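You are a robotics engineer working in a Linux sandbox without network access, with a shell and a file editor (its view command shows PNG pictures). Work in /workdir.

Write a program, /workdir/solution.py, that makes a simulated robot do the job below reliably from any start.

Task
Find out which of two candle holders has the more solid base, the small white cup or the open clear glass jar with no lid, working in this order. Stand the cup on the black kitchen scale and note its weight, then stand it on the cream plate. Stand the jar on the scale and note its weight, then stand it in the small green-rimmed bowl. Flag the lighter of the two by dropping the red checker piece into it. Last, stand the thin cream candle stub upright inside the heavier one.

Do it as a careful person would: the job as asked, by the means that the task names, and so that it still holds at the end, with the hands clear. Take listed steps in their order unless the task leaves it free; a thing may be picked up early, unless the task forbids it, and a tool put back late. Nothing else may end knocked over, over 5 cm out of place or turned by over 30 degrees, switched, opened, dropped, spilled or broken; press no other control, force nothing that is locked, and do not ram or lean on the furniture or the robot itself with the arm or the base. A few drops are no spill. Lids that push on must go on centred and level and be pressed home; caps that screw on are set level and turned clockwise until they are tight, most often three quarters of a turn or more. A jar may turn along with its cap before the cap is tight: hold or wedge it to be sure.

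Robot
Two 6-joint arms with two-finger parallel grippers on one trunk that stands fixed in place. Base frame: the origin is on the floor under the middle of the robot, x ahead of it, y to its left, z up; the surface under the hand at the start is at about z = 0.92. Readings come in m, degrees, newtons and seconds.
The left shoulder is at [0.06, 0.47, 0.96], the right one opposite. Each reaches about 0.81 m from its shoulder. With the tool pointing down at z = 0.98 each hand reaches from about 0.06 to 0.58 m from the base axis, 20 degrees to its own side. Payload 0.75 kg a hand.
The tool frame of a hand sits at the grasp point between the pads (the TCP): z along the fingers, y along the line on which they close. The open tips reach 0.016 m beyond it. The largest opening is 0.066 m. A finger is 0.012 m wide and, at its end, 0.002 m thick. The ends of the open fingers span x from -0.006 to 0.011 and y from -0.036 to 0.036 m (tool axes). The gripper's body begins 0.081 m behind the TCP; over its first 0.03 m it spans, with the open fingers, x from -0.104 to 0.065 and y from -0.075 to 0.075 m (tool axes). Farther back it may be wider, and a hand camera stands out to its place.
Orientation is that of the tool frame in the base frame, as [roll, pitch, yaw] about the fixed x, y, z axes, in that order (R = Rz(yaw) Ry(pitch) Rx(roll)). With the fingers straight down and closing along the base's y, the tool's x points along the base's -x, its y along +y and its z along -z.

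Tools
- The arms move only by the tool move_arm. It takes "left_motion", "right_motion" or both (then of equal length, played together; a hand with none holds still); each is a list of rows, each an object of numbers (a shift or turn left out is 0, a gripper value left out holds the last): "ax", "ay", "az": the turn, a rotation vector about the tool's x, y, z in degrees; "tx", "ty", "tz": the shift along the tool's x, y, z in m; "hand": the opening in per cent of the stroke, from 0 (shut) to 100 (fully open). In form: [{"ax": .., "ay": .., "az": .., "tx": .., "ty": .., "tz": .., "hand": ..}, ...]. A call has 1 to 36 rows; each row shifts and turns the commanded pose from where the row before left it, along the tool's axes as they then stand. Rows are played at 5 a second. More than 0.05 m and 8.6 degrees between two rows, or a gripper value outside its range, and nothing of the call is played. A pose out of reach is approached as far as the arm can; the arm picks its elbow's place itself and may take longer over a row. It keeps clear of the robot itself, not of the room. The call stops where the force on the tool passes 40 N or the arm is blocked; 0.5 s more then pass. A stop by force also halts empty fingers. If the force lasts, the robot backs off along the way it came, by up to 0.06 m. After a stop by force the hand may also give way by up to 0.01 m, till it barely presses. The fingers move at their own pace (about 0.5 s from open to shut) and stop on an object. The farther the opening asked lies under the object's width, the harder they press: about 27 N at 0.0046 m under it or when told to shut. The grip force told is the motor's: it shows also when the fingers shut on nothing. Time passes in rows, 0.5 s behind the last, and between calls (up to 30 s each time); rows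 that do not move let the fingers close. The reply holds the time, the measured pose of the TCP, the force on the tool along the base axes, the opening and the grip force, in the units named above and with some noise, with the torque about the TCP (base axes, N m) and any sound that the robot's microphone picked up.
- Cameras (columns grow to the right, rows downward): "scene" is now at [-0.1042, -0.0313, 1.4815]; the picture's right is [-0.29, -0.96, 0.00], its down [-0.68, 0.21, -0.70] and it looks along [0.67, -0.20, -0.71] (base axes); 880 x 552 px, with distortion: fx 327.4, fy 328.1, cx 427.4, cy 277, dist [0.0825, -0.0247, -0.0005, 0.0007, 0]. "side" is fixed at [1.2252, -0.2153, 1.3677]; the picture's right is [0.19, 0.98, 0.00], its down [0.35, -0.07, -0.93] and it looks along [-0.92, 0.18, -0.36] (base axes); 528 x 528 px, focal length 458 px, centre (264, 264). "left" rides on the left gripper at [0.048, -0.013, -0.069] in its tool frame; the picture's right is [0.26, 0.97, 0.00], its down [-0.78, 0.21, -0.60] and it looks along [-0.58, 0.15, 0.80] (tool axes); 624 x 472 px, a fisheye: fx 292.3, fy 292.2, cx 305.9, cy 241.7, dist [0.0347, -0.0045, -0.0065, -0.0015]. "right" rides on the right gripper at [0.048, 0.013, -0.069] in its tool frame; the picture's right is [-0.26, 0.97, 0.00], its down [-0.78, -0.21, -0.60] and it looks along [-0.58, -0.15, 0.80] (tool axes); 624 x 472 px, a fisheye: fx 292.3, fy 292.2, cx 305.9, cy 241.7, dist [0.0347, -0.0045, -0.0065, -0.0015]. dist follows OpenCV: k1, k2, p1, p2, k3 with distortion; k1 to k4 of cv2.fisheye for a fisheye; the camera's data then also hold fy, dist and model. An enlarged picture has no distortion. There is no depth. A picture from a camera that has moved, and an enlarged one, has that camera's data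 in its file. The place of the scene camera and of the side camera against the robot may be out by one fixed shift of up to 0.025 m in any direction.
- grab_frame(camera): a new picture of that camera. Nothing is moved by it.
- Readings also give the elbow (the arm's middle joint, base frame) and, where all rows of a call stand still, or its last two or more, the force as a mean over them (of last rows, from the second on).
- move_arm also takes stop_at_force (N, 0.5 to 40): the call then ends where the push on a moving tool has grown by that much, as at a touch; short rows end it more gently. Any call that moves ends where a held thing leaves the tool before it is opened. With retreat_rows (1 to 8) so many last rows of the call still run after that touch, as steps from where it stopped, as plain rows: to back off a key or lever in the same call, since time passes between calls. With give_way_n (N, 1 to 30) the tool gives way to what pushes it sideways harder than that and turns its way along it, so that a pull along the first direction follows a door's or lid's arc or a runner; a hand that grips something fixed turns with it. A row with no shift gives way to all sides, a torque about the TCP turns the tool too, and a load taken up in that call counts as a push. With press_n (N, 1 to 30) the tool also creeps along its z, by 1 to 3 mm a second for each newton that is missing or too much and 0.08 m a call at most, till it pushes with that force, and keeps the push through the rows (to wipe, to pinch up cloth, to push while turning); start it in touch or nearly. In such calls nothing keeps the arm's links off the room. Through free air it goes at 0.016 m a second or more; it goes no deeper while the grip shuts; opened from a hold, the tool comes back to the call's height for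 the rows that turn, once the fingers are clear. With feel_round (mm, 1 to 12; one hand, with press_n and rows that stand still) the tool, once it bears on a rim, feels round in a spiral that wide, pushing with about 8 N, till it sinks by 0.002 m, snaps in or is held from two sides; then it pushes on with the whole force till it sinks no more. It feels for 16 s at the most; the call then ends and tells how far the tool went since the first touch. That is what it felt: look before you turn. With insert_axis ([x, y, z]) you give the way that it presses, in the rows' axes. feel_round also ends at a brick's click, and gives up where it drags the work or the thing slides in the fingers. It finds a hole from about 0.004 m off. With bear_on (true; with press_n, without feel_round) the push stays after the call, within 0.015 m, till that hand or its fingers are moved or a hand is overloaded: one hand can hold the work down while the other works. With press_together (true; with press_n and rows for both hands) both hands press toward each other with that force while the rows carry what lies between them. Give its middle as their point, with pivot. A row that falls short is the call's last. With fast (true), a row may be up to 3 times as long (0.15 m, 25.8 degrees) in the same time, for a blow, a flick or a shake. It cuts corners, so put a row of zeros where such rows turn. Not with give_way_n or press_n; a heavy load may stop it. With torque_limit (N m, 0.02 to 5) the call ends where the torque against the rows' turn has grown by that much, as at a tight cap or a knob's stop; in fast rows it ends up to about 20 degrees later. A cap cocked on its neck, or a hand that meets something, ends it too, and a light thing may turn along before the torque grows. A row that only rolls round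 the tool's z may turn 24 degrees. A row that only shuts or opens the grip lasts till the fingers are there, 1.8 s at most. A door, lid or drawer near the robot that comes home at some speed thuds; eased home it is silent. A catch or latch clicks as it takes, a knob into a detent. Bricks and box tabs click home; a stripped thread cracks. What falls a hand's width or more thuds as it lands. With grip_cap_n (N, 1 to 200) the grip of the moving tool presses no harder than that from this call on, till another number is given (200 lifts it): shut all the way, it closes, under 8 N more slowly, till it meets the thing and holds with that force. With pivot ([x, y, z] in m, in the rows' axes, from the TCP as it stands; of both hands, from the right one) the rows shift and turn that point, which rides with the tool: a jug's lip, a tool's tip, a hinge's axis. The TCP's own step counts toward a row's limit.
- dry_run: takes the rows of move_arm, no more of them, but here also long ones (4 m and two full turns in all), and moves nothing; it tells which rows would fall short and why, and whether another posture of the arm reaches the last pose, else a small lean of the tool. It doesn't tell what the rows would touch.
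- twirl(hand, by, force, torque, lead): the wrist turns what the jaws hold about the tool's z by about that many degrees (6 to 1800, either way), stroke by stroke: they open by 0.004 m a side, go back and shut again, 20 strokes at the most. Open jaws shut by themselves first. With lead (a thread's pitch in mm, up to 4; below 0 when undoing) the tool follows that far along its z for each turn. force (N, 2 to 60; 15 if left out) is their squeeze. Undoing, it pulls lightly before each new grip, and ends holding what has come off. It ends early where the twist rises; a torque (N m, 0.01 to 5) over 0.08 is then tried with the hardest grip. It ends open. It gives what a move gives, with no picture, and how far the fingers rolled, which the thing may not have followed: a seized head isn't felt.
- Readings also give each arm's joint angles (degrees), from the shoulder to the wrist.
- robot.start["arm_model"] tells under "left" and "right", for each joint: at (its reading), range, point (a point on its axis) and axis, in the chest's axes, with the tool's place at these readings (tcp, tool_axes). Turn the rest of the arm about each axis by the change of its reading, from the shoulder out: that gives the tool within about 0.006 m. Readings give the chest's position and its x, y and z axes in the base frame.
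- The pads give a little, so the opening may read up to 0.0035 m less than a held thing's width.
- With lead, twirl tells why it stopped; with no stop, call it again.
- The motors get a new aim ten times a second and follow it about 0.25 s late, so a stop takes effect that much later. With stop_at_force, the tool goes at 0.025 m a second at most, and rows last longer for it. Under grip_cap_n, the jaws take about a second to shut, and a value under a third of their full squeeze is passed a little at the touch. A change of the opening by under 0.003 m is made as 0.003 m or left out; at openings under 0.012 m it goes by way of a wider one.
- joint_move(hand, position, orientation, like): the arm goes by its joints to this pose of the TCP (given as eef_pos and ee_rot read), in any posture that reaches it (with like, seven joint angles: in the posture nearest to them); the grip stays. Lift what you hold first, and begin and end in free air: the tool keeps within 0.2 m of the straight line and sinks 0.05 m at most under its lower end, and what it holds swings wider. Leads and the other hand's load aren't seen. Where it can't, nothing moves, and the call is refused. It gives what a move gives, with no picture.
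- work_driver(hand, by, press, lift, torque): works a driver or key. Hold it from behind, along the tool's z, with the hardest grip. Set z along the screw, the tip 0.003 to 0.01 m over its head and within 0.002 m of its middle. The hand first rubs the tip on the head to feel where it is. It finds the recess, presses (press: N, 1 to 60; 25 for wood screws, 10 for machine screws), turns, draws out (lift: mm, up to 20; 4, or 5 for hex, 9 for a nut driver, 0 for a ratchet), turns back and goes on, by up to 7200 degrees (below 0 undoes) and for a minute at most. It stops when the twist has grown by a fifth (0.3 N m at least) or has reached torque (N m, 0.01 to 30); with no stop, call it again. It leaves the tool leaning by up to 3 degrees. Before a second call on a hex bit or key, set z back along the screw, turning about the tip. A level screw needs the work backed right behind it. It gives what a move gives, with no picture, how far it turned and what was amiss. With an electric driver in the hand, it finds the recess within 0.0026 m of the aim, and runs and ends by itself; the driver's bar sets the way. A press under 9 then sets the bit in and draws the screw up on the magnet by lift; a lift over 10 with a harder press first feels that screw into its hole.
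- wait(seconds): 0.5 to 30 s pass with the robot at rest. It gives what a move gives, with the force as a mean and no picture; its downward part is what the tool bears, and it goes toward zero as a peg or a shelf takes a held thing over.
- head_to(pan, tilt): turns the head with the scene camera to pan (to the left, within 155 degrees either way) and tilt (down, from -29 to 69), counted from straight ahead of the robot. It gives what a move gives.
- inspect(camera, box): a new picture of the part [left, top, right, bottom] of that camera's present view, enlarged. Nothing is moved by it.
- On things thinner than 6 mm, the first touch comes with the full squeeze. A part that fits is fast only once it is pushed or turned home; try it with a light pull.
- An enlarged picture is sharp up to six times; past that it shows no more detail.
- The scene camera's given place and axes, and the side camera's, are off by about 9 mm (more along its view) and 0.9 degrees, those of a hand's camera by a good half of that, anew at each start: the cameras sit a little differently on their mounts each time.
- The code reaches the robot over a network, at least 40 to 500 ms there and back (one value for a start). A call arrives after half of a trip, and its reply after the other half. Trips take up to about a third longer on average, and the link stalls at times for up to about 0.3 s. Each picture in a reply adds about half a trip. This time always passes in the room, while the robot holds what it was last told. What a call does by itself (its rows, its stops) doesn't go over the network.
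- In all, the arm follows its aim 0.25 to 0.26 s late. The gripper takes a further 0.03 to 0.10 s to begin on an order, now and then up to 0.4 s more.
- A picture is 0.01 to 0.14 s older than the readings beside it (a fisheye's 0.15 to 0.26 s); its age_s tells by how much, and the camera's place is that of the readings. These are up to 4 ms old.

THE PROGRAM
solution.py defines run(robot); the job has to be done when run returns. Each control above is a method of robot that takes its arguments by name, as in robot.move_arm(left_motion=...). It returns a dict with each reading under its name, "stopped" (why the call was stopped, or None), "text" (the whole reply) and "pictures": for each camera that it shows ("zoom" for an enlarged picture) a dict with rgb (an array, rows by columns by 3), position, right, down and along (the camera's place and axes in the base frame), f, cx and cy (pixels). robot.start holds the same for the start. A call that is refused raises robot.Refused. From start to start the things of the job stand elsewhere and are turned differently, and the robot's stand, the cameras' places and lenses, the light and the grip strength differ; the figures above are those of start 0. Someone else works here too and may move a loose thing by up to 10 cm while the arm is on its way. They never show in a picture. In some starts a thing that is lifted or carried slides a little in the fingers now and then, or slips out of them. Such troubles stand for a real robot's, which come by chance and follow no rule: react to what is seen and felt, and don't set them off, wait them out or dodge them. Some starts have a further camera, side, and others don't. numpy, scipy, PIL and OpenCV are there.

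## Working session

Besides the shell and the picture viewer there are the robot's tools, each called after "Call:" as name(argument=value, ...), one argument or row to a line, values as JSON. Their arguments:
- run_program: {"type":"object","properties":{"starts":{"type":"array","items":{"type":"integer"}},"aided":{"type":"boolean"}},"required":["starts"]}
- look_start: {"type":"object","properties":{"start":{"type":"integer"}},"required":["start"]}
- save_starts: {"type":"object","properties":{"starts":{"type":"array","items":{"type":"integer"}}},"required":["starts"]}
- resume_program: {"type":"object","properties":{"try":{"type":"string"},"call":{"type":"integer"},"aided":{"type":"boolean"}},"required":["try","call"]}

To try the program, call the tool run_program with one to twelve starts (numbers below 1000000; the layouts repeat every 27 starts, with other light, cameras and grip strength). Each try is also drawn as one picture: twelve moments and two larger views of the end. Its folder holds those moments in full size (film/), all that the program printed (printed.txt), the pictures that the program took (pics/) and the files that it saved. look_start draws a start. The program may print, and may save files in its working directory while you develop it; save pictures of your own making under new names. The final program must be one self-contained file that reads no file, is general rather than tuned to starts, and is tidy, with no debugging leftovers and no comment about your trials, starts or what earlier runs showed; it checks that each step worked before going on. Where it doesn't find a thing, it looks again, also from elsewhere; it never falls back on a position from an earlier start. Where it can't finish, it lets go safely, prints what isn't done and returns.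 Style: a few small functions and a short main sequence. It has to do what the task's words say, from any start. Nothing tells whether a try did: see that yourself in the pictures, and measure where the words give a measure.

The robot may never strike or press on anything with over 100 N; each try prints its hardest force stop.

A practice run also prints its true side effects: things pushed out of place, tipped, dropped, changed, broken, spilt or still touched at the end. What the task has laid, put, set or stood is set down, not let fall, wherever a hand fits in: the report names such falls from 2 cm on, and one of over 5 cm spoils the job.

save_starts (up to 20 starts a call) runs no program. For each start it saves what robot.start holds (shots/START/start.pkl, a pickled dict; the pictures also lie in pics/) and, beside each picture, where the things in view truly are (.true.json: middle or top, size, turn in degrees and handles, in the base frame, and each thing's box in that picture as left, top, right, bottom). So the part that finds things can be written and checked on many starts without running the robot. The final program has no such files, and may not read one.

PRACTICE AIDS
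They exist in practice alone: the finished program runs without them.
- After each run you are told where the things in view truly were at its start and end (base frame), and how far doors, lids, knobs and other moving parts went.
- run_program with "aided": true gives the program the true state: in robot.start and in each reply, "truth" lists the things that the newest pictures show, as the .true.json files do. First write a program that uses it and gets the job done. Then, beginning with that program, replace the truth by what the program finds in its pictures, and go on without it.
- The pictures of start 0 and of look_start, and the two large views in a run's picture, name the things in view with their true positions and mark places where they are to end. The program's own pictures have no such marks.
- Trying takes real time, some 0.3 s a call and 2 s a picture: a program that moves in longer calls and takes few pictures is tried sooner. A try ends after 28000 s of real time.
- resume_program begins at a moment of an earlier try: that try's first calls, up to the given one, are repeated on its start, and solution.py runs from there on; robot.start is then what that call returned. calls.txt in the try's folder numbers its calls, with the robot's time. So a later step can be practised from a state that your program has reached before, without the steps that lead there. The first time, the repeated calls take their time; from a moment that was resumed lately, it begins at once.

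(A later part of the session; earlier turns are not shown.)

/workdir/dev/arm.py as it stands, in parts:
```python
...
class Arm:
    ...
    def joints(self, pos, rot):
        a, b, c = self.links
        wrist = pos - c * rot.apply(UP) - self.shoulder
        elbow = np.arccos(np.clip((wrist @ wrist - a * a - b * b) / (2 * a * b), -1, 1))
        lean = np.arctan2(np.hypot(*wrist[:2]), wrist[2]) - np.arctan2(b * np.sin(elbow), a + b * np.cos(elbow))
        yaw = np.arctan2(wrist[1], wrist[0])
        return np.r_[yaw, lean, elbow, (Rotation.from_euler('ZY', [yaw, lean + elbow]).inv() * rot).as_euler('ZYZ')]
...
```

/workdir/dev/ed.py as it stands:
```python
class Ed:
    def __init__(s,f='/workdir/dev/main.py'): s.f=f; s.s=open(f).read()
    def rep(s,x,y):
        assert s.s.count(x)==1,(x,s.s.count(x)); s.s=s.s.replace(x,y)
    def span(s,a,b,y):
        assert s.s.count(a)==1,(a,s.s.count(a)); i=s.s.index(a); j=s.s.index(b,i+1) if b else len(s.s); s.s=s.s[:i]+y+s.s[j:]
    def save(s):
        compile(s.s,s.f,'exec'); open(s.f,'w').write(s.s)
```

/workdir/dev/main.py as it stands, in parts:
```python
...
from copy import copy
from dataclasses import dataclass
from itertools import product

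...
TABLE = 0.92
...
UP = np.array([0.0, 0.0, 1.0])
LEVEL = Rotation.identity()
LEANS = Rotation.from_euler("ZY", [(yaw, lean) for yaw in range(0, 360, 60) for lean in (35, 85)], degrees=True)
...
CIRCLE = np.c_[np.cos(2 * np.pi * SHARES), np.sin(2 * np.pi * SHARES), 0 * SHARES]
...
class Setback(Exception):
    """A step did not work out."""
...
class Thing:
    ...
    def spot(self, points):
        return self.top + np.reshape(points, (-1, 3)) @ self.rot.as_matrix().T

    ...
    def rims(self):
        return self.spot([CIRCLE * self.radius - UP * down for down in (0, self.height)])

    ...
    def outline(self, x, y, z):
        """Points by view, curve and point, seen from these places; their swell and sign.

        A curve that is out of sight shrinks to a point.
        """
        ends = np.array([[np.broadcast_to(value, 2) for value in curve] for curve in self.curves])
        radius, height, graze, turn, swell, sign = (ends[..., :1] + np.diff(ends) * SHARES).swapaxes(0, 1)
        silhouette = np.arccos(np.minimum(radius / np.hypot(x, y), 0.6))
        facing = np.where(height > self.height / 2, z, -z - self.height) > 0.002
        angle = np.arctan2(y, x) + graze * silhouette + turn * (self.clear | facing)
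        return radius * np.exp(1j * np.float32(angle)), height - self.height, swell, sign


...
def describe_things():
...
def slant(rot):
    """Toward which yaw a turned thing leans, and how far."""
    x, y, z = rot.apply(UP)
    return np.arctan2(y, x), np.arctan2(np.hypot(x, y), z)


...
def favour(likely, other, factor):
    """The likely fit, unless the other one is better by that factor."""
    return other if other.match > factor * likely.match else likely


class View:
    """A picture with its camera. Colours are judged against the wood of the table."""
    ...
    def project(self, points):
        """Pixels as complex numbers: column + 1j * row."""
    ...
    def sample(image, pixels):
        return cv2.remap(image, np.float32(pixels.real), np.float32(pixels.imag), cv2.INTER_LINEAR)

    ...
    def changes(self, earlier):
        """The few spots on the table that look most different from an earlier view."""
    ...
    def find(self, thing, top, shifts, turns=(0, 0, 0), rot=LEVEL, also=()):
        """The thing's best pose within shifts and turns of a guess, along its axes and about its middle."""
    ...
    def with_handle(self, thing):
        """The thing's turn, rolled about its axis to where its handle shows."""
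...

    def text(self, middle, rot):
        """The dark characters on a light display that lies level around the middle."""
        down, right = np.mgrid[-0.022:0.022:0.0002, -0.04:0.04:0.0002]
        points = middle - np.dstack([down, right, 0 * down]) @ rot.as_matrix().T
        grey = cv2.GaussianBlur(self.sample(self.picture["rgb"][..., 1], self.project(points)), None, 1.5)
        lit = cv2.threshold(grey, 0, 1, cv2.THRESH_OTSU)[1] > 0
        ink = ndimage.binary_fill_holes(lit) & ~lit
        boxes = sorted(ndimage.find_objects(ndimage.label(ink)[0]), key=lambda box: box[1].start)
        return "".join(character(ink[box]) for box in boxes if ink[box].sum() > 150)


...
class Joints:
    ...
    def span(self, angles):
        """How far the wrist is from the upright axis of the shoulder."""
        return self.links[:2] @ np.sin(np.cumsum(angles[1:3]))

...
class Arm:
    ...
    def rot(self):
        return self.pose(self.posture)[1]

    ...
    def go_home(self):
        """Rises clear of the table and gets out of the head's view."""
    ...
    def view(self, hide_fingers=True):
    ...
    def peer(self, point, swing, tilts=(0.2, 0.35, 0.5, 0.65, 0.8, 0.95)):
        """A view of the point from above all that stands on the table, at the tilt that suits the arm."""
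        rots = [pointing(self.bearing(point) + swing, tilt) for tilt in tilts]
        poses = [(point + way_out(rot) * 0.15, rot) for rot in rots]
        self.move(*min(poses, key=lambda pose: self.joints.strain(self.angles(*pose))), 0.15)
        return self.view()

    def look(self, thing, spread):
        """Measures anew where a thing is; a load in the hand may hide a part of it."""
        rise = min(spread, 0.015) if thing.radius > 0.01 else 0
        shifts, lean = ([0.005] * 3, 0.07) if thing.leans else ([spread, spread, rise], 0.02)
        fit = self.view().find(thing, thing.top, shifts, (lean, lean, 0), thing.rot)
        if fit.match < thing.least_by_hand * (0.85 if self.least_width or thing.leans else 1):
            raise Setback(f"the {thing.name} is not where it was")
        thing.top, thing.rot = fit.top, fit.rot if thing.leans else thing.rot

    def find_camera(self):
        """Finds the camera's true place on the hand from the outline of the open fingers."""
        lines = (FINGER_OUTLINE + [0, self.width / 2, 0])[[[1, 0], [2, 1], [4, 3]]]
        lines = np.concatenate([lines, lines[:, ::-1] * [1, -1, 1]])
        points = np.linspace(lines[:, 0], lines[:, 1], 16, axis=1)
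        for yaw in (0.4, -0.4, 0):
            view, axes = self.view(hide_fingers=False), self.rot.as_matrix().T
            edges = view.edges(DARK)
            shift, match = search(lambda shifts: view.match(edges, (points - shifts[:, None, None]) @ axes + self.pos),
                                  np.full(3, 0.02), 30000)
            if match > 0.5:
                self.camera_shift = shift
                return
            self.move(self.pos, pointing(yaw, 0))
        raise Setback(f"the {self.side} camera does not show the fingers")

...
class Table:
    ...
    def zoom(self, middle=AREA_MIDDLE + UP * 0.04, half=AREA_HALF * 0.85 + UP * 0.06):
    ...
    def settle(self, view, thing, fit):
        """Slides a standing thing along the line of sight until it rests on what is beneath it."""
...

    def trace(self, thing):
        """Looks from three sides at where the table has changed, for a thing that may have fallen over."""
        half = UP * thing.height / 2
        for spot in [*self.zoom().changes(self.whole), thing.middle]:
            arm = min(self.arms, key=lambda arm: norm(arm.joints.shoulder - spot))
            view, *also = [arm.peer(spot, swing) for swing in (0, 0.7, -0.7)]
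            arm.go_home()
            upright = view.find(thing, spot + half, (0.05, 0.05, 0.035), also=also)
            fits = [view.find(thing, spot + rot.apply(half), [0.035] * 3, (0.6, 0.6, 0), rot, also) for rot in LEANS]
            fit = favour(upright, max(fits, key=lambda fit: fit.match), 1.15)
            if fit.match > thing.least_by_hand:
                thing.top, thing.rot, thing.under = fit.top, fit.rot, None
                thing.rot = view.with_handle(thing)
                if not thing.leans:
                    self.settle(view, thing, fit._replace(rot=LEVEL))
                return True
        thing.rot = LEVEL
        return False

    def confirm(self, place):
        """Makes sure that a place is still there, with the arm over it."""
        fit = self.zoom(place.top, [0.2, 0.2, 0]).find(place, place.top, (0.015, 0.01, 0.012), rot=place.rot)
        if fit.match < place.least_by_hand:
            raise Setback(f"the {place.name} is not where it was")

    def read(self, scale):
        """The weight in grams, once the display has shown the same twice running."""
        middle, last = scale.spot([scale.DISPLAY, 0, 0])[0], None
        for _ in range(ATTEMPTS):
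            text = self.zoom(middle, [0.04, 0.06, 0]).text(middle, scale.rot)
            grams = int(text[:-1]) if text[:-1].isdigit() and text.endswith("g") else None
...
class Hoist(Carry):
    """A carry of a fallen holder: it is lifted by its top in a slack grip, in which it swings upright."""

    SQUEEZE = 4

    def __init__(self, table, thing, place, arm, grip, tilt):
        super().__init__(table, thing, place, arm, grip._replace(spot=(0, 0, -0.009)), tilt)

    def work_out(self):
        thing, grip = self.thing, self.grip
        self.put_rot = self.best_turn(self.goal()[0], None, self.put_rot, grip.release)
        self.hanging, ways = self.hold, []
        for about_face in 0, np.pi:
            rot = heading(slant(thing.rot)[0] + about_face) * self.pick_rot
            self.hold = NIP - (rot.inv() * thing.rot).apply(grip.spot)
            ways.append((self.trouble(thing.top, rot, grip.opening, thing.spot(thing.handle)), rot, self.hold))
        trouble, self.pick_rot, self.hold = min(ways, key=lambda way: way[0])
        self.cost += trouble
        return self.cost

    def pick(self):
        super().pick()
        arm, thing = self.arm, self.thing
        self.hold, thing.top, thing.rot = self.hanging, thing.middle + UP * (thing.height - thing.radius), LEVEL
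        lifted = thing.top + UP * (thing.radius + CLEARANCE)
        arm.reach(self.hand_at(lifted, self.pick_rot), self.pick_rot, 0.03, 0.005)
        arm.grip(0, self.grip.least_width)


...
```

Call:
run_program(
  starts=[30,31,33],
  aided=true,
)

```text
start 30: the program ran to its end; ended at 387 s after 199 calls; force stops 0; side effects: none; picture: runs/030_start30/film.png
truly, at the start (base frame, m): espresso cup middle [0.58, -0.063, 0.949], turned -120.0 degrees; kitchen scale pan top [0.388, -0.02, 0.938], turned -90.0 degrees; side plate middle [0.43, 0.2, 0.932], turned -82.0 degrees; mason jar middle [0.564, -0.247, 0.964], turned 78.0 degrees; pudding basin middle [0.38, -0.198, 0.943], turned 26.0 degrees; checker middle [0.293, -0.315, 0.924], turned -150.0 degrees; candle stub middle [0.245, 0.163, 0.952], turned 67.0 degrees; egg scale middle [0.42, 0.4, 0.962], turned 0.0 degrees; egg scale pan middle [0.468, 0.4, 0.967], slid to 0.0001 (shut 0.0, open 0.006); kitchen scale tare button middle [0.284, -0.075, 0.939], slid to -0.0 (shut 0.0, open 0.002); kitchen scale middle [0.37, -0.02, 0.929], turned -90.0 degrees
truly, at the end (base frame, m): espresso cup middle [0.432, 0.182, 0.954], turned -77.0 degrees; kitchen scale pan top [0.388, -0.02, 0.938], turned -90.0 degrees; side plate middle [0.43, 0.2, 0.932], turned -82.0 degrees; mason jar middle [0.564, -0.247, 0.964], turned 78.0 degrees; pudding basin middle [0.38, -0.198, 0.943], turned 26.0 degrees; checker middle [0.293, -0.315, 0.924], turned -150.0 degrees; candle stub middle [0.422, 0.201, 0.963], turned 81.0 degrees; egg scale middle [0.42, 0.4, 0.962], turned 0.0 degrees; egg scale pan middle [0.468, 0.4, 0.967], slid to 0.0001 (shut 0.0, open 0.006)
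truly, parts that move: egg scale pan slides from 0 (shut) to 6 (open) mm: 0.1 at the start, 0.1 to 0.1 on the way, 0.1 at the end; kitchen scale tare button slides from 0 (shut) to 2 (open) mm: -0 at the start, -0 to -0 on the way, -0 at the end
Looking again: the left hand has lost its hold.
Looking again: the left hand has lost its hold.
cup ok
Looking again: the left hand has lost its hold.
candle ok

start 31: the program ran to its end; ended at 634 s after 266 calls; force stops 0; side effects: taper tipped; demitasse2 tipped; taper was dropped, not set down; picture: runs/030_start31/film.png
truly, at the start (base frame, m): espresso cup middle [0.566, -0.029, 0.949], turned -2.0 degrees; kitchen scale pan top [0.388, -0.02, 0.938], turned -90.0 degrees; side plate middle [0.433, 0.233, 0.932], turned -180.0 degrees; mason jar middle [0.657, -0.151, 0.964], turned 128.0 degrees; pudding basin middle [0.484, -0.206, 0.943], turned -71.0 degrees; checker middle [0.32, -0.221, 0.924], turned -78.0 degrees; candle stub middle [0.295, 0.129, 0.952], turned 107.0 degrees; egg scale middle [0.42, 0.4, 0.962], turned 0.0 degrees; egg scale pan middle [0.468, 0.4, 0.967], slid to 0.0001 (shut 0.0, open 0.006)
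truly, at the end (base frame, m): espresso cup middle [0.455, 0.233, 0.954], turned 97.0 degrees; kitchen scale pan top [0.388, -0.02, 0.938], turned -90.0 degrees; side plate middle [0.434, 0.232, 0.932], turned -180.0 degrees; mason jar middle [0.657, -0.151, 0.964], turned 128.0 degrees; pudding basin middle [0.484, -0.206, 0.943], turned -71.0 degrees; checker middle [0.32, -0.221, 0.924], turned -78.0 degrees; candle stub middle [0.416, 0.262, 0.942], turned -104.0 degrees; egg scale middle [0.42, 0.4, 0.962], turned 0.0 degrees; egg scale pan middle [0.468, 0.4, 0.967], slid to 0.0001 (shut 0.0, open 0.006)
truly, parts that move: egg scale pan slides from 0 (shut) to 6 (open) mm: 0.1 at the start, 0.1 to 0.1 on the way, 0.1 at the end; kitchen scale tare button slides from 0 (shut) to 2 (open) mm: -0 at the start, -0 to -0 on the way, -0 at the end
Looking again: the left hand has lost its hold.
Looking again: the cup is not seen at the plate.
cup ok
Looking again: the left hand has lost its hold.
candle ok

start 33: the program ran to its end; ended at 980 s after 432 calls; force stops 0; side effects: demitasse2 tipped; picture: runs/030_start33/film.png
truly, at the start (base frame, m): espresso cup middle [0.549, 0.07, 0.949], turned 0.0 degrees; kitchen scale pan top [0.388, 0.03, 0.938], turned -90.0 degrees; side plate middle [0.431, 0.264, 0.932], turned 2.0 degrees; mason jar middle [0.623, -0.146, 0.964], turned -11.0 degrees; pudding basin middle [0.405, -0.261, 0.943], turned -135.0 degrees; checker middle [0.291, -0.103, 0.924], turned 125.0 degrees; candle stub middle [0.256, 0.253, 0.952], turned -168.0 degrees; egg scale middle [0.42, 0.45, 0.962], turned 0.0 degrees; egg scale pan middle [0.468, 0.45, 0.967], slid to 0.0001 (shut 0.0, open 0.006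)
truly, at the end (base frame, m): espresso cup middle [0.465, 0.268, 0.952], turned 16.0 degrees; kitchen scale pan top [0.388, 0.03, 0.938], turned -90.0 degrees; side plate middle [0.428, 0.268, 0.932], turned -9.0 degrees; mason jar middle [0.623, -0.146, 0.964], turned -11.0 degrees; pudding basin middle [0.405, -0.261, 0.943], turned -135.0 degrees; checker middle [0.291, -0.103, 0.924], turned 125.0 degrees; candle stub middle [0.257, 0.255, 0.952], turned -10.0 degrees; egg scale middle [0.42, 0.45, 0.962], turned 0.0 degrees; egg scale pan middle [0.468, 0.45, 0.967], slid to 0.0001 (shut 0.0, open 0.006)
truly, parts that move: egg scale pan slides from 0 (shut) to 6 (open) mm: 0.1 at the start, 0.1 to 0.1 on the way, 0.1 at the end; kitchen scale tare button slides from 0 (shut) to 2 (open) mm: -0 at the start, -0 to -0 on the way, -0 at the end; island drawer slides from 0 (shut) to 410 (open) mm: 0 at the start, 0 to 0 on the way, 0 at the end
Looking again: the left hand has lost its hold.
Looking again: the cup is not where it was.
Looking again: the cup is not where it was.
Looking again: the cup is not where it was.
Looking again: the cup is not where it was.
Looking again: the cup is not where it was.
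cup FAILED the cup cannot be got to the plate
Looking again: the left hand has lost its hold.
Looking again: the candle is not where it was.
Looking again: the candle is not where it was.
Looking again: the candle is not seen at the cup.
Looking again: the cup is not where it was.
candle FAILED the candle cannot be got to the cup
```

```bash
cd /workdir; for s in 30 31 33; do echo == $s; grep -E "DROP|SETBACK|MULTI|CARRY|HUNG|grip [0-9]+ 0 |touch" runs/030_start$s/debug.txt | sed -E 's/^ +//; s/ +/ /g; s/([0-9])\.[0-9]?([] ])/\1\2/g; s/ shift.*//; s/ rot .*//' | cut -c1-120 | head -36; done
```

```text
== 30
CARRY 36 cup plate Carry left (-0.007, 0, -0.008) tilt 66 swing -10 handle -63 cost 3.78
grip 44 0 0.0616 26
DROP 0.5781653452669862
SETBACK 51 the left hand has lost its hold
MULTI 65 cup up 0.17 best 0.47 mid [521 78 953] yaw,lean [-35 88] TRUE [527 67 943] tilt 89
CARRY 66 cup plate Hoist left (0, 0, -0.009) tilt 42 swing 3 handle -43 cost 1.61
grip 79 0 0.0635 5
SETBACK 80 the left hand has lost its hold
MULTI 94 cup up 0.46 best 0.48 mid [489 93 951] yaw,lean [149 2] TRUE [509 75 949] tilt 0
CARRY 95 cup plate Carry left (0, 0, -0.022) tilt 30 swing 0 handle -41 cost 0.49
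grip 112 0 0.0619 26
touch [0 0 -34] above expected 2.7
CARRY 134 candle cup Carry left (0, 0, -0.019) tilt 6 swing 0 handle 57 cost 0.36
grip 143 0 0.0175 27
DROP 0.13790121036846872
SETBACK 148 the left hand has lost its hold
MULTI 162 candle up 0.42 best 0.42 mid [295 177 952] yaw,lean [-4 1] TRUE [313 179 952] tilt 0
CARRY 163 candle cup Carry left (0, 0, -0.019) tilt 6 swing 0 handle 47 cost 0.36
grip 175 0 0.0175 27
touch [-0 0 -69] above expected -4.9
== 31
CARRY 36 cup plate Carry left (0, 0, -0.012) tilt 58 swing 0 handle 45 cost 1.58
grip 44 0 0.0629 26
DROP 0.5155152729257786
SETBACK 51 the left hand has lost its hold
MULTI 65 cup up 0.20 best 0.50 mid [498 85 952] yaw,lean [114 95] TRUE [512 88 943] tilt 88
CARRY 66 cup plate Hoist left (0, 0, -0.009) tilt 26 swing -26 handle 101 cost 1.52
grip 84 0 0.0606 4
grip 86 0 0.0597 26
HUNG 154 [515 84 993]
touch [-0 -1 -48] above expected 12.9
SETBACK 106 the cup is not seen at the plate
MULTI 120 cup up 0.10 best 0.10 mid [440 42 961] yaw,lean [0 0] TRUE [449 240 954] tilt 180
MULTI 128 cup up 0.16 best 0.24 mid [433 238 974] yaw,lean [144 70] TRUE [449 240 954] tilt 180
MULTI 136 cup up 0.03 best 0.06 mid [576 33 935] yaw,lean [137 67] TRUE [449 240 954] tilt 180
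MULTI 144 cup up 0.20 best 0.26 mid [436 235 969] yaw,lean [141 69] TRUE [449 240 954] tilt 180
CARRY 146 candle cup Carry left (0, 0, -0.019) tilt 6 swing 0 handle 54 cost 0.38
grip 160 0 0.0177 27
DROP 0.39787098272980836
SETBACK 165 the left hand has lost its hold
MULTI 179 candle up 0.12 best 0.30 mid [402 233 935] yaw,lean [68 90] TRUE [403 226 934] tilt 90
CARRY 180 candle table Carry left (0, 0, -0.019) tilt 16 swing -43 handle 126 cost 8.50
grip 195 0 0.0171 27
touch [0 0 -49] above expected 0.9
MULTI 224 candle up 0.14 best 0.19 mid [402 204 938] yaw,lean [140 53] TRUE [299 126 952] tilt 0
MULTI 232 candle up 0.43 best 0.45 mid [299 131 954] yaw,lean [96 1] TRUE [299 126 952] tilt 0
CARRY 233 candle cup Carry left (0, 0, -0.019) tilt 10 swing 0 handle 54 cost 0.44
grip 247 0 0.0177 26
touch [-0 -0 -24] above expected 52.2
== 33
CARRY 36 cup plate Carry left (0, 0, -0.022) tilt 38 swing -0 handle 40 cost 0.58
grip 47 0 0.062 33
DROP 0.62029833678748
SETBACK 53 the left hand has lost its hold
MULTI 67 cup up 0.12 best 0.39 mid [456 249 956] yaw,lean [117 88] TRUE [467 271 952] tilt 88
CARRY 68 cup plate Hoist left (0, 0, -0.009) tilt 54 swing -38 handle -25 cost 2.71
SETBACK 78 the cup is not where it was
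MULTI 92 cup up 0.13 best 0.41 mid [456 249 955] yaw,lean [117 87] TRUE [467 271 952] tilt 88
CARRY 93 cup plate Hoist left (0, 0, -0.009) tilt 54 swing -37 handle -23 cost 2.41
SETBACK 104 the cup is not where it was
MULTI 118 cup up 0.13 best 0.41 mid [456 249 955] yaw,lean [117 87] TRUE [467 271 952] tilt 88
CARRY 119 cup plate Hoist left (0, 0, -0.009) tilt 54 swing -38 handle -23 cost 2.43
SETBACK 126 the cup is not where it was
MULTI 140 cup up 0.13 best 0.42 mid [456 249 955] yaw,lean [117 86] TRUE [467 271 952] tilt 88
CARRY 141 cup plate Hoist left (0, 0, -0.009) tilt 54 swing -37 handle -24 cost 2.38
SETBACK 151 the cup is not where it was
MULTI 165 cup up 0.12 best 0.42 mid [456 249 956] yaw,lean [117 88] TRUE [467 271 952] tilt 88
CARRY 166 cup plate Hoist left (0, 0, -0.009) tilt 54 swing -38 handle -23 cost 2.44
SETBACK 176 the cup is not where it was
MULTI 190 cup up 0.13 best 0.39 mid [456 249 955] yaw,lean [118 86] TRUE [467 271 952] tilt 88
SETBACK 191 the cup cannot be got to the plate
CARRY 192 candle cup Carry left (0, 0, -0.019) tilt 18 swing -0 handle 47 cost 6.28
grip 206 0 0.0175 32
DROP 0.5956294698980437
SETBACK 211 the left hand has lost its hold
MULTI 225 candle up 0.14 best 0.27 mid [268 236 924] yaw,lean [-176 21] TRUE [382 281 957] tilt 0
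MULTI 233 candle up 0.21 best 0.21 mid [388 266 957] yaw,lean [0 0] TRUE [382 281 957] tilt 0
MULTI 241 candle up 0.12 best 0.23 mid [486 313 952] yaw,lean [160 60] TRUE [382 281 957] tilt 0
MULTI 249 candle up 0.14 best 0.29 mid [270 239 920] yaw,lean [-175 20] TRUE [382 281 957] tilt 0
CARRY 250 candle cup Carry left (0, 0, -0.019) tilt 35 swing 28 handle 144 cost 6.65
SETBACK 252 the candle is not where it was
MULTI 266 candle up 0.12 best 0.28 mid [270 237 916] yaw,lean [-176 21] TRUE [382 281 957] tilt 0
CARRY 267 candle cup Carry left (0, 0, -0.019) tilt 39 swing 47 handle -175 cost 6.95
SETBACK 269 the candle is not where it was
MULTI 283 candle up 0.13 best 0.27 mid [269 234 922] yaw,lean [-175 22] TRUE [382 281 957] tilt 0
CARRY 284 candle cup Carry left (0, 0, -0.019) tilt 18 swing 0 handle 29 cost 6.28
```

```bash
cd /workdir; cp dev/main_v6.py solution.py; ls runs/028*/trace_* runs/030*/trace_* | wc -l; cat > dev/t_tr.py <<'EOF'
import sys,pickle,glob; sys.path.insert(0,'/workdir/dev')
from main import *
NAMES=dict(cup='espresso cup', jar='mason jar', candle='candle stub')
def load(f):
    d=pickle.load(open(f,'rb')); vs=[]
    for v in d['views']:
        w=View(v['picture']); w.__dict__.update(v); vs.append(w)
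    d['views']=vs; d['thing']={t.name:t for t in describe_things()}[d['name']]; d['t']=d['truth'][NAMES[d['name']]]
    return d
if __name__=='__main__':
    rows=[]
    for f in sys.argv[1:]:
        d=load('/workdir/runs/'+f+'.pkl'); row=[]
        for v in d['views']:
            p=v.project(d['spot'][None])[0]
            im=cv2.getRectSubPix(np.uint8(v.picture['rgb']),(200,170),(float(p.real),float(p.imag)))
            row.append(cv2.resize(im,None,fx=1.7,fy=1.7,interpolation=cv2.INTER_CUBIC))
        rows.append(np.hstack(row))
    cv2.imwrite('/workdir/view/a.png',np.vstack(rows)[...,::-1])
EOF
export OMP_NUM_THREADS=1; python3 dev/t_tr.py 030_start31/trace_065 030_start30/trace_065 030_start33/trace_067
```

```text
46
```

View /workdir/view/a.png

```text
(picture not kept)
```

```bash
cd /workdir; export OMP_NUM_THREADS=1; cat > dev/t_tr2.py <<'EOF'
from t_tr import *
from multiprocessing import Pool
import os
def job(f):
    c=f.replace('.pkl','.fits')
    d=load(f); th=d['thing']; view,*also=d['views']; half=UP*th.height/2; spot=d['spot']
    if os.path.exists(c): fits=pickle.load(open(c,'rb'))
    else:
        fits=[view.find(th, spot + half, (0.05, 0.05, 0.035), also=also)]+[view.find(th, spot + rot.apply(half), [0.035] * 3, (0.6, 0.6, 0), rot, also) for rot in LEANS]
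        pickle.dump(fits,open(c,'wb'))
    b=max(fits[1:],key=lambda f:f.match); th.top,th.rot=b.top,b.rot
    s='%s %-6s up %.2f best %.2f low %3.0f off %3.0f yaw %4.0f lean %3.0f T %3d'%(f[14:-4].replace('_start','/').replace('trace_',''),th.name,fits[0].match,b.match,(th.rims()[:,2].min()-TABLE)*1000,norm((th.middle-d['t']['centre'])[:2])*1000,*np.degrees(slant(b.rot)),d['t']['tilt'])
    if th.name=='cup' and b.match>.28:
        ax=th.rot.apply(UP)
        v=max(d['views'],key=lambda v:abs((v.eye-th.middle)@ax)); e=(v.eye-th.middle)@ax
        disc=th.spot([CIRCLE*r-UP*th.height*(e<0) for r in(.008,.019)])
        g=v.sample(cv2.GaussianBlur(v.colour[...,0],None,1.5),v.project(disc[None]))
        side=v.sample(cv2.GaussianBlur(v.colour[...,0],None,1.5),v.project((th.middle+UP*.031)[None,None]))
        s+=' sees %s by %3.0f mm: min/max %.2f min/side %.2f'%('top ' if e>0 else 'base',abs(e)*1000-29,g.min()/g.max(),g.min()/side.max())
    return s
if __name__=='__main__':
    fs=sorted(f for a in sys.argv[1:] for f in glob.glob('/workdir/runs/%s/trace_*.pkl'%a))
    with Pool(2) as p:
        for s in p.imap(job,fs): print(s,flush=True)
EOF
cd dev; time python3 t_tr2.py '028*' '030*'
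```

```text
028/30/069 cup    up 0.17 best 0.47 low   2 off  14 yaw  -25 lean  88 T  88 sees base by 254 mm: min/max 0.62 min/side 0.59
028/30/113 cup    up 0.16 best 0.32 low   6 off  13 yaw  -36 lean  89 T  89 sees base by 236 mm: min/max 0.68 min/side 0.64
028/30/134 cup    up 0.20 best 0.33 low   7 off  13 yaw  -35 lean  89 T  89 sees base by 214 mm: min/max 0.68 min/side 0.63
028/30/156 cup    up 0.20 best 0.33 low   6 off  13 yaw  -35 lean  89 T  89 sees base by 217 mm: min/max 0.69 min/side 0.69
028/30/177 cup    up 0.19 best 0.33 low   7 off  13 yaw  -35 lean  88 T  89 sees base by 220 mm: min/max 0.67 min/side 0.61
028/30/198 cup    up 0.20 best 0.33 low   7 off  13 yaw  -35 lean  89 T  89 sees base by 216 mm: min/max 0.68 min/side 0.63
028/30/233 candle up 0.50 best 0.51 low   0 off  16 yaw   56 lean   1 T   0
028/30/275 candle up 0.14 best 0.19 low -41 off 205 yaw -170 lean  19 T   4
028/30/283 candle up 0.10 best 0.18 low  -1 off 115 yaw  125 lean  46 T   4
028/30/291 candle up 0.12 best 0.19 low  34 off  38 yaw  -52 lean  77 T   4
028/30/299 candle up 0.10 best 0.21 low  -9 off  46 yaw  171 lean  37 T   4
028/30/342 jar    up 0.10 best 0.31 low   6 off  13 yaw  172 lean  65 T  64
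028/31/065 cup    up 0.17 best 0.47 low  -0 off  12 yaw  123 lean  95 T  88 sees top  by 225 mm: min/max 0.70 min/side 0.61
028/31/122 cup    up 0.06 best 0.08 low -34 off 219 yaw  106 lean  58 T  89
028/31/130 cup    up 0.19 best 0.31 low   6 off  11 yaw  147 lean  93 T  89 sees top  by 179 mm: min/max 0.69 min/side 0.64
028/31/153 cup    up 0.20 best 0.36 low   5 off  10 yaw  -32 lean  87 T  89 sees base by 204 mm: min/max 0.69 min/side 0.65
028/31/439 jar    up 0.07 best 0.08 low -45 off  84 yaw -159 lean  50 T   0
028/31/447 jar    up 0.03 best 0.04 low   6 off 186 yaw  -90 lean  35 T   0
028/31/455 jar    up 0.36 best 0.36 low  -1 off   2 yaw  125 lean   1 T   0
030/30/065 cup    up 0.17 best 0.47 low   2 off  13 yaw  -35 lean  88 T  89 sees base by 259 mm: min/max 0.69 min/side 0.64
030/30/094 cup    up 0.46 best 0.48 low   2 off  27 yaw  148 lean   2 T   0 sees top  by 143 mm: min/max 0.69 min/side 0.88
030/30/162 candle up 0.42 best 0.42 low   1 off  18 yaw   -4 lean   1 T   0
030/31/065 cup    up 0.20 best 0.50 low   0 off  14 yaw  114 lean  95 T  88 sees top  by 216 mm: min/max 0.61 min/side 0.52
030/31/120 cup    up 0.10 best 0.08 low -52 off 133 yaw  100 lean  35 T 180
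030/31/128 cup    up 0.16 best 0.24 low  16 off  15 yaw  144 lean  70 T 180
030/31/136 cup    up 0.03 best 0.06 low -19 off 235 yaw  136 lean  67 T 180
030/31/144 cup    up 0.20 best 0.26 low  10 off  13 yaw  141 lean  69 T 180
030/31/179 candle up 0.12 best 0.30 low   6 off   7 yaw   67 lean  91 T  90
030/31/224 candle up 0.14 best 0.19 low  -6 off 130 yaw  140 lean  53 T   0
030/31/232 candle up 0.43 best 0.45 low   2 off   5 yaw   96 lean   1 T   0
030/33/067 cup    up 0.12 best 0.39 low   5 off  24 yaw  117 lean  88 T  88 sees top  by 141 mm: min/max 0.38 min/side 0.26
030/33/092 cup    up 0.13 best 0.41 low   4 off  24 yaw  117 lean  87 T  88 sees top  by 144 mm: min/max 0.37 min/side 0.28
030/33/118 cup    up 0.13 best 0.41 low   4 off  24 yaw  117 lean  87 T  88 sees top  by 142 mm: min/max 0.37 min/side 0.26
030/33/140 cup    up 0.13 best 0.42 low   3 off  24 yaw  118 lean  86 T  88 sees top  by 148 mm: min/max 0.36 min/side 0.26
030/33/165 cup    up 0.12 best 0.42 low   5 off  24 yaw  117 lean  88 T  88 sees top  by 142 mm: min/max 0.38 min/side 0.27
030/33/190 cup    up 0.13 best 0.39 low   3 off  24 yaw  118 lean  86 T  88 sees top  by 148 mm: min/max 0.38 min/side 0.29
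030/33/225 candle up 0.14 best 0.27 low -28 off 122 yaw -176 lean  21 T   0
030/33/233 candle up 0.21 best 0.21 low   5 off  19 yaw  149 lean   6 T   0
030/33/241 candle up 0.12 best 0.23 low   8 off 109 yaw  160 lean  59 T   0
030/33/249 candle up 0.14 best 0.29 low -32 off 119 yaw -175 lean  20 T   0
030/33/266 candle up 0.12 best 0.28 low -36 off 120 yaw -176 lean  21 T   0
030/33/283 candle up 0.13 best 0.27 low -30 off 122 yaw -175 lean  22 T   0
030/33/331 candle up 0.14 best 0.36 low   5 off  15 yaw  111 lean  73 T  73
030/33/376 candle up 0.12 best 0.21 low  30 off 206 yaw  165 lean  58 T   0
030/33/384 candle up 0.41 best 0.43 low   1 off  15 yaw   53 lean   1 T   0
030/33/431 candle up 0.39 best 0.40 low   0 off  15 yaw   55 lean   1 T   0
real	4m21.853s
user	8m14.104s
sys	0m5.192s
```

```bash
cd /workdir; for s in 100 103 104 107 108; do echo "== $s"; cat runs/026_start$s/printed.txt | cut -c1-70 | tr '\n' '|'; echo; done; grep -l "lost its hold" runs/0{17,18,19,20,21,22,23,24}*/printed.txt | while read f; do echo $f; cut -c1-50 $f | head -4| tr '\n' '|'; echo; done
```

```text
== 100
The cup weighs 149 g.|Looking again: the left hand has lost its hold.|The jar weighs 132 g.|The cup has the more solid base.|
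== 103
Looking again: the left hand has lost its hold.|The cup weighs 149 g.|The jar weighs 132 g.|The cup has the more solid base.|
== 104
The cup weighs 148 g.|The jar weighs 132 g.|Looking again: the right hand has lost its hold.|Stopped: cannot find the jar. Not done: weigh the jar and stand it in |
== 107
The cup weighs 149 g.|The jar weighs 132 g.|Looking again: the right hand has lost its hold.|The cup has the more solid base.|
== 108
The cup weighs 148 g.|The jar weighs 132 g.|Looking again: the right hand has lost its hold.|The cup has the more solid base.|
runs/020_start26/printed.txt
The cup weighs 149 g.|Looking again: the left hand has lost its hold.|The jar weighs 132 g.|Traceback (most recent call last):|
runs/020_start7/printed.txt
Looking again: the right hand is held up on its wa|The cup weighs 149 g.|Looking again: the right hand has lost its hold.|The jar weighs 132 g.|
```

```bash
cd /workdir/dev; export OMP_NUM_THREADS=1; cat > /tmp/t.py <<'EOF'
import sys; sys.path.insert(0,'/workdir/dev')
from t_tr import *
for f in ('030_start31/trace_065','030_start30/trace_065','030_start33/trace_067'):
    f='/workdir/runs/'+f+'.pkl'; d=load(f); th=d['thing']; fits=pickle.load(open(f.replace('.pkl','.fits'),'rb'))
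    b=max(fits[1:],key=lambda f:f.match); th.top,th.rot=b.top,b.rot; ax=th.rot.apply(UP)
    print(sorted({(round(x.match,2),round(float(np.degrees(slant(x.rot)[0])),-1)) for x in fits})[-3:])
    for v in d['views']:
        e=(v.eye-th.middle)@ax
        disc=th.spot([CIRCLE[::2]*r-UP*th.height*(e<0) for r in(.008,.019)])
        print(round(e*1000),[v.sample(v.picture['rgb'][...,c].copy(),v.project(disc[None]))[0] for c in (0,2)])
EOF
python3 /tmp/t.py | sed 's/np.float32//g; s/, dtype=uint8//g; s/array//g'
```

```text
[(np.float64(0.34), 90.0), (np.float64(0.47), -70.0), (np.float64(0.5), 110.0)]
245 [([171, 182, 203, 206, 196, 170, 138, 181, 214, 216, 196, 150],
      dtype=uint8), ([120, 136, 165, 167, 152, 123,  97, 135, 180, 183, 148, 101],
      dtype=uint8)]
67 [([202, 213, 220, 222, 226, 216, 175, 199, 215, 220, 231, 212],
      dtype=uint8), ([142, 157, 167, 164, 153, 141, 116, 152, 176, 170, 150, 122],
      dtype=uint8)]
189 [([175, 191, 200, 194, 192, 176, 133, 180, 207, 202, 193, 149],
      dtype=uint8), ([122, 139, 156, 151, 141, 124,  90, 130, 168, 168, 143,  99],
      dtype=uint8)]
[(np.float64(0.43), 140.0), (np.float64(0.46), -30.0), (np.float64(0.47), -40.0)]
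-288 [([198, 209, 231, 228, 216, 203, 163, 196, 235, 235, 231, 192],
      dtype=uint8), ([158, 175, 193, 191, 180, 164, 125, 157, 201, 204, 195, 149],
      dtype=uint8)]
-161 [([239, 238, 254, 254, 246, 235, 188, 246, 255, 255, 255, 211],
      dtype=uint8), ([190, 191, 213, 217, 208, 191, 143, 187, 221, 234, 222, 165],
      dtype=uint8)]
-162 [([184, 197, 215, 215, 211, 198, 156, 185, 219, 222, 211, 191],
      dtype=uint8), ([145, 160, 180, 180, 171, 156, 119, 148, 188, 194, 179, 142],
      dtype=uint8)]
[(np.float64(0.26), 130.0), (np.float64(0.27), -60.0), (np.float64(0.39), 120.0)]
170 [([113,  84,  84, 106, 138, 136, 118,  78,  64, 117, 174, 167],
      dtype=uint8), ([ 91,  62,  63,  87, 117, 114,  95,  52,  42,  93, 149, 142],
      dtype=uint8)]
21 [([255, 255, 255, 255, 255, 254, 255, 255, 255, 252, 255, 255],
      dtype=uint8), ([255, 255, 253, 251, 252, 255, 255, 252, 254, 239, 240, 253],
      dtype=uint8)]
101 [([109, 101,  87,  92, 128, 129, 115, 110,  93,  83, 158, 162],
      dtype=uint8), ([ 84,  71,  57,  66, 105, 106,  88,  81,  63,  57, 133, 142],
      dtype=uint8)]
```

```bash
cd /workdir; cat > /tmp/e.py <<'EOF'
import sys; sys.path.insert(0,'/workdir/dev')
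from ed import Ed
e=Ed()
e.rep('from dataclasses import dataclass\n','from dataclasses import dataclass, replace\n')
e.rep('''    def text(self, middle, rot):''','''    def shows_reversed(self, thing):
        """Whether a lying cup is really the other way round: its mouth darkens upward, its base does not."""
        axis = thing.rot.apply(UP)
        facing = np.sign((self.eye - thing.middle) @ axis)
        spots = thing.middle + axis * facing * thing.height / 2 + UP * [[[0.015], [-0.015]]]
        upper, lower = self.sample(cv2.GaussianBlur(self.colour[..., 1], None, 2), self.project(spots))[0]
        return (upper < 0.9 * lower) != (facing > 0)

    def text(self, middle, rot):''')
e.span('''    def look(self, thing, spread):''','''    def find_camera(self):''','''    def look(self, thing, spread):
        """Measures anew where a thing is. A load may hide a part of it, and a fallen thing need not show well."""
        rise = min(spread, 0.015) if thing.radius > 0.01 else 0
        shifts, lean = ([0.004] * 3, 0.07) if thing.leans else ([spread, spread, rise], 0.02)
        fit = self.view().find(thing, thing.top, shifts, (lean, lean, 0), thing.rot)
        if fit.match > thing.least_by_hand * (0.85 if self.least_width else 1):
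            thing.top, thing.rot = fit.top, fit.rot if thing.leans else thing.rot
        elif not thing.leans:
            raise Setback(f"the {thing.name} is not where it was")

''')
e.span('''    def trace(self, thing):''','''    def confirm(self, place):''','''    def trace(self, thing):
        """Looks from three sides at where the table has changed, for a thing that may have fallen over."""
        for spot in [*self.zoom().changes(self.whole), thing.middle]:
            arm = min(self.arms, key=lambda arm: norm(arm.joints.shoulder - spot))
            views = [arm.peer(spot, swing) for swing in (0, 0.7, -0.7)]
            arm.go_home()
            if self.make_out(views, thing, spot):
                return True
        thing.rot = LEVEL
        return False

    def make_out(self, views, thing, spot):
        """Finds a thing near the spot, however it stands or lies, in several views at once."""
        (view, *also), half = views, UP * thing.height / 2
        upright = view.find(thing, spot + half, (0.05, 0.05, 0.035), also=also)
        fits = [view.find(thing, spot + rot.apply(half), [0.035] * 3, (0.6, 0.6, 0), rot, also) for rot in LEANS]
        fit = favour(upright, max(fits, key=lambda fit: fit.match), 1.15)
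        lowest = replace(thing, top=fit.top, rot=fit.rot).rims()[:, 2].min()
        if fit.match < thing.least_by_hand or lowest < TABLE - 0.012:
            return False
        thing.top, thing.rot, thing.under = fit.top, fit.rot, None
        view = max(views, key=lambda view: abs((view.eye - thing.middle) @ fit.rot.apply(UP)))
        if thing.handle and slant(fit.rot)[1] > 1.3 and view.shows_reversed(thing):
            thing.top, thing.rot = 2 * thing.middle - fit.top, fit.rot * Rotation.from_rotvec([np.pi, 0, 0])
        thing.rot = view.with_handle(thing)
        if not thing.leans:
            self.settle(view, thing, fit._replace(rot=LEVEL))
        return True

''')
e.rep('SQUEEZE = 4','SQUEEZE = 5')
e.rep('spot=(0, 0, -0.009)','spot=(0, 0, -0.011)')
e.save()
EOF
python3 /tmp/e.py
sed -i 's/for thing, place, lo, hi in .*/for thing, place, lo, hi in (cup, plate, .45, .65), (jar, scale, .35, .75):/' dev/drop.py
cat > /tmp/t.py <<'EOF'
import sys; sys.path.insert(0,'/workdir/dev')
from t_tr import *
for f in sorted(glob.glob('/workdir/runs/0[23]*/trace*.fits')):
    fits=pickle.load(open(f,'rb')); b=max(fits[1:],key=lambda f:f.match)
    if b.match<.29 or slant(b.rot)[1]<1.3: continue
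    d=load(f.replace('.fits','.pkl')); th=d['thing']
    if th.name!='cup': continue
    th.top,th.rot=b.top,b.rot
    print(f[14:],round(np.degrees(slant(b.rot)[0])),[(round(abs((v.eye-th.middle)@th.rot.apply(UP))*1000),bool(v.shows_reversed(th))) for v in d['views']])
EOF
OMP_NUM_THREADS=1 python3 /tmp/t.py
cat dev/main.py dev/rec2.py dev/drop.py > solution.py
```

```text
028_start30/trace_069.fits -25 [(283, False), (181, False), (141, False)]
028_start30/trace_113.fits -36 [(265, False), (66, False), (82, False)]
028_start30/trace_134.fits -35 [(243, False), (44, False), (64, False)]
028_start30/trace_156.fits -35 [(246, False), (48, False), (65, False)]
028_start30/trace_177.fits -35 [(249, False), (49, False), (69, False)]
028_start30/trace_198.fits -35 [(245, False), (47, False), (66, False)]
028_start31/trace_065.fits 123 [(254, True), (90, True), (171, True)]
028_start31/trace_130.fits 147 [(208, True), (62, True), (73, True)]
028_start31/trace_153.fits -32 [(233, False), (41, False), (45, False)]
030_start30/trace_065.fits -35 [(288, False), (161, False), (162, False)]
030_start31/trace_065.fits 114 [(245, True), (67, True), (189, True)]
030_start33/trace_067.fits 117 [(170, False), (21, True), (101, False)]
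030_start33/trace_092.fits 117 [(173, False), (23, True), (100, False)]
030_start33/trace_118.fits 117 [(171, False), (23, True), (101, False)]
030_start33/trace_140.fits 118 [(177, False), (31, False), (106, False)]
030_start33/trace_165.fits 117 [(171, False), (22, False), (100, False)]
030_start33/trace_190.fits 118 [(177, False), (31, False), (107, False)]
```

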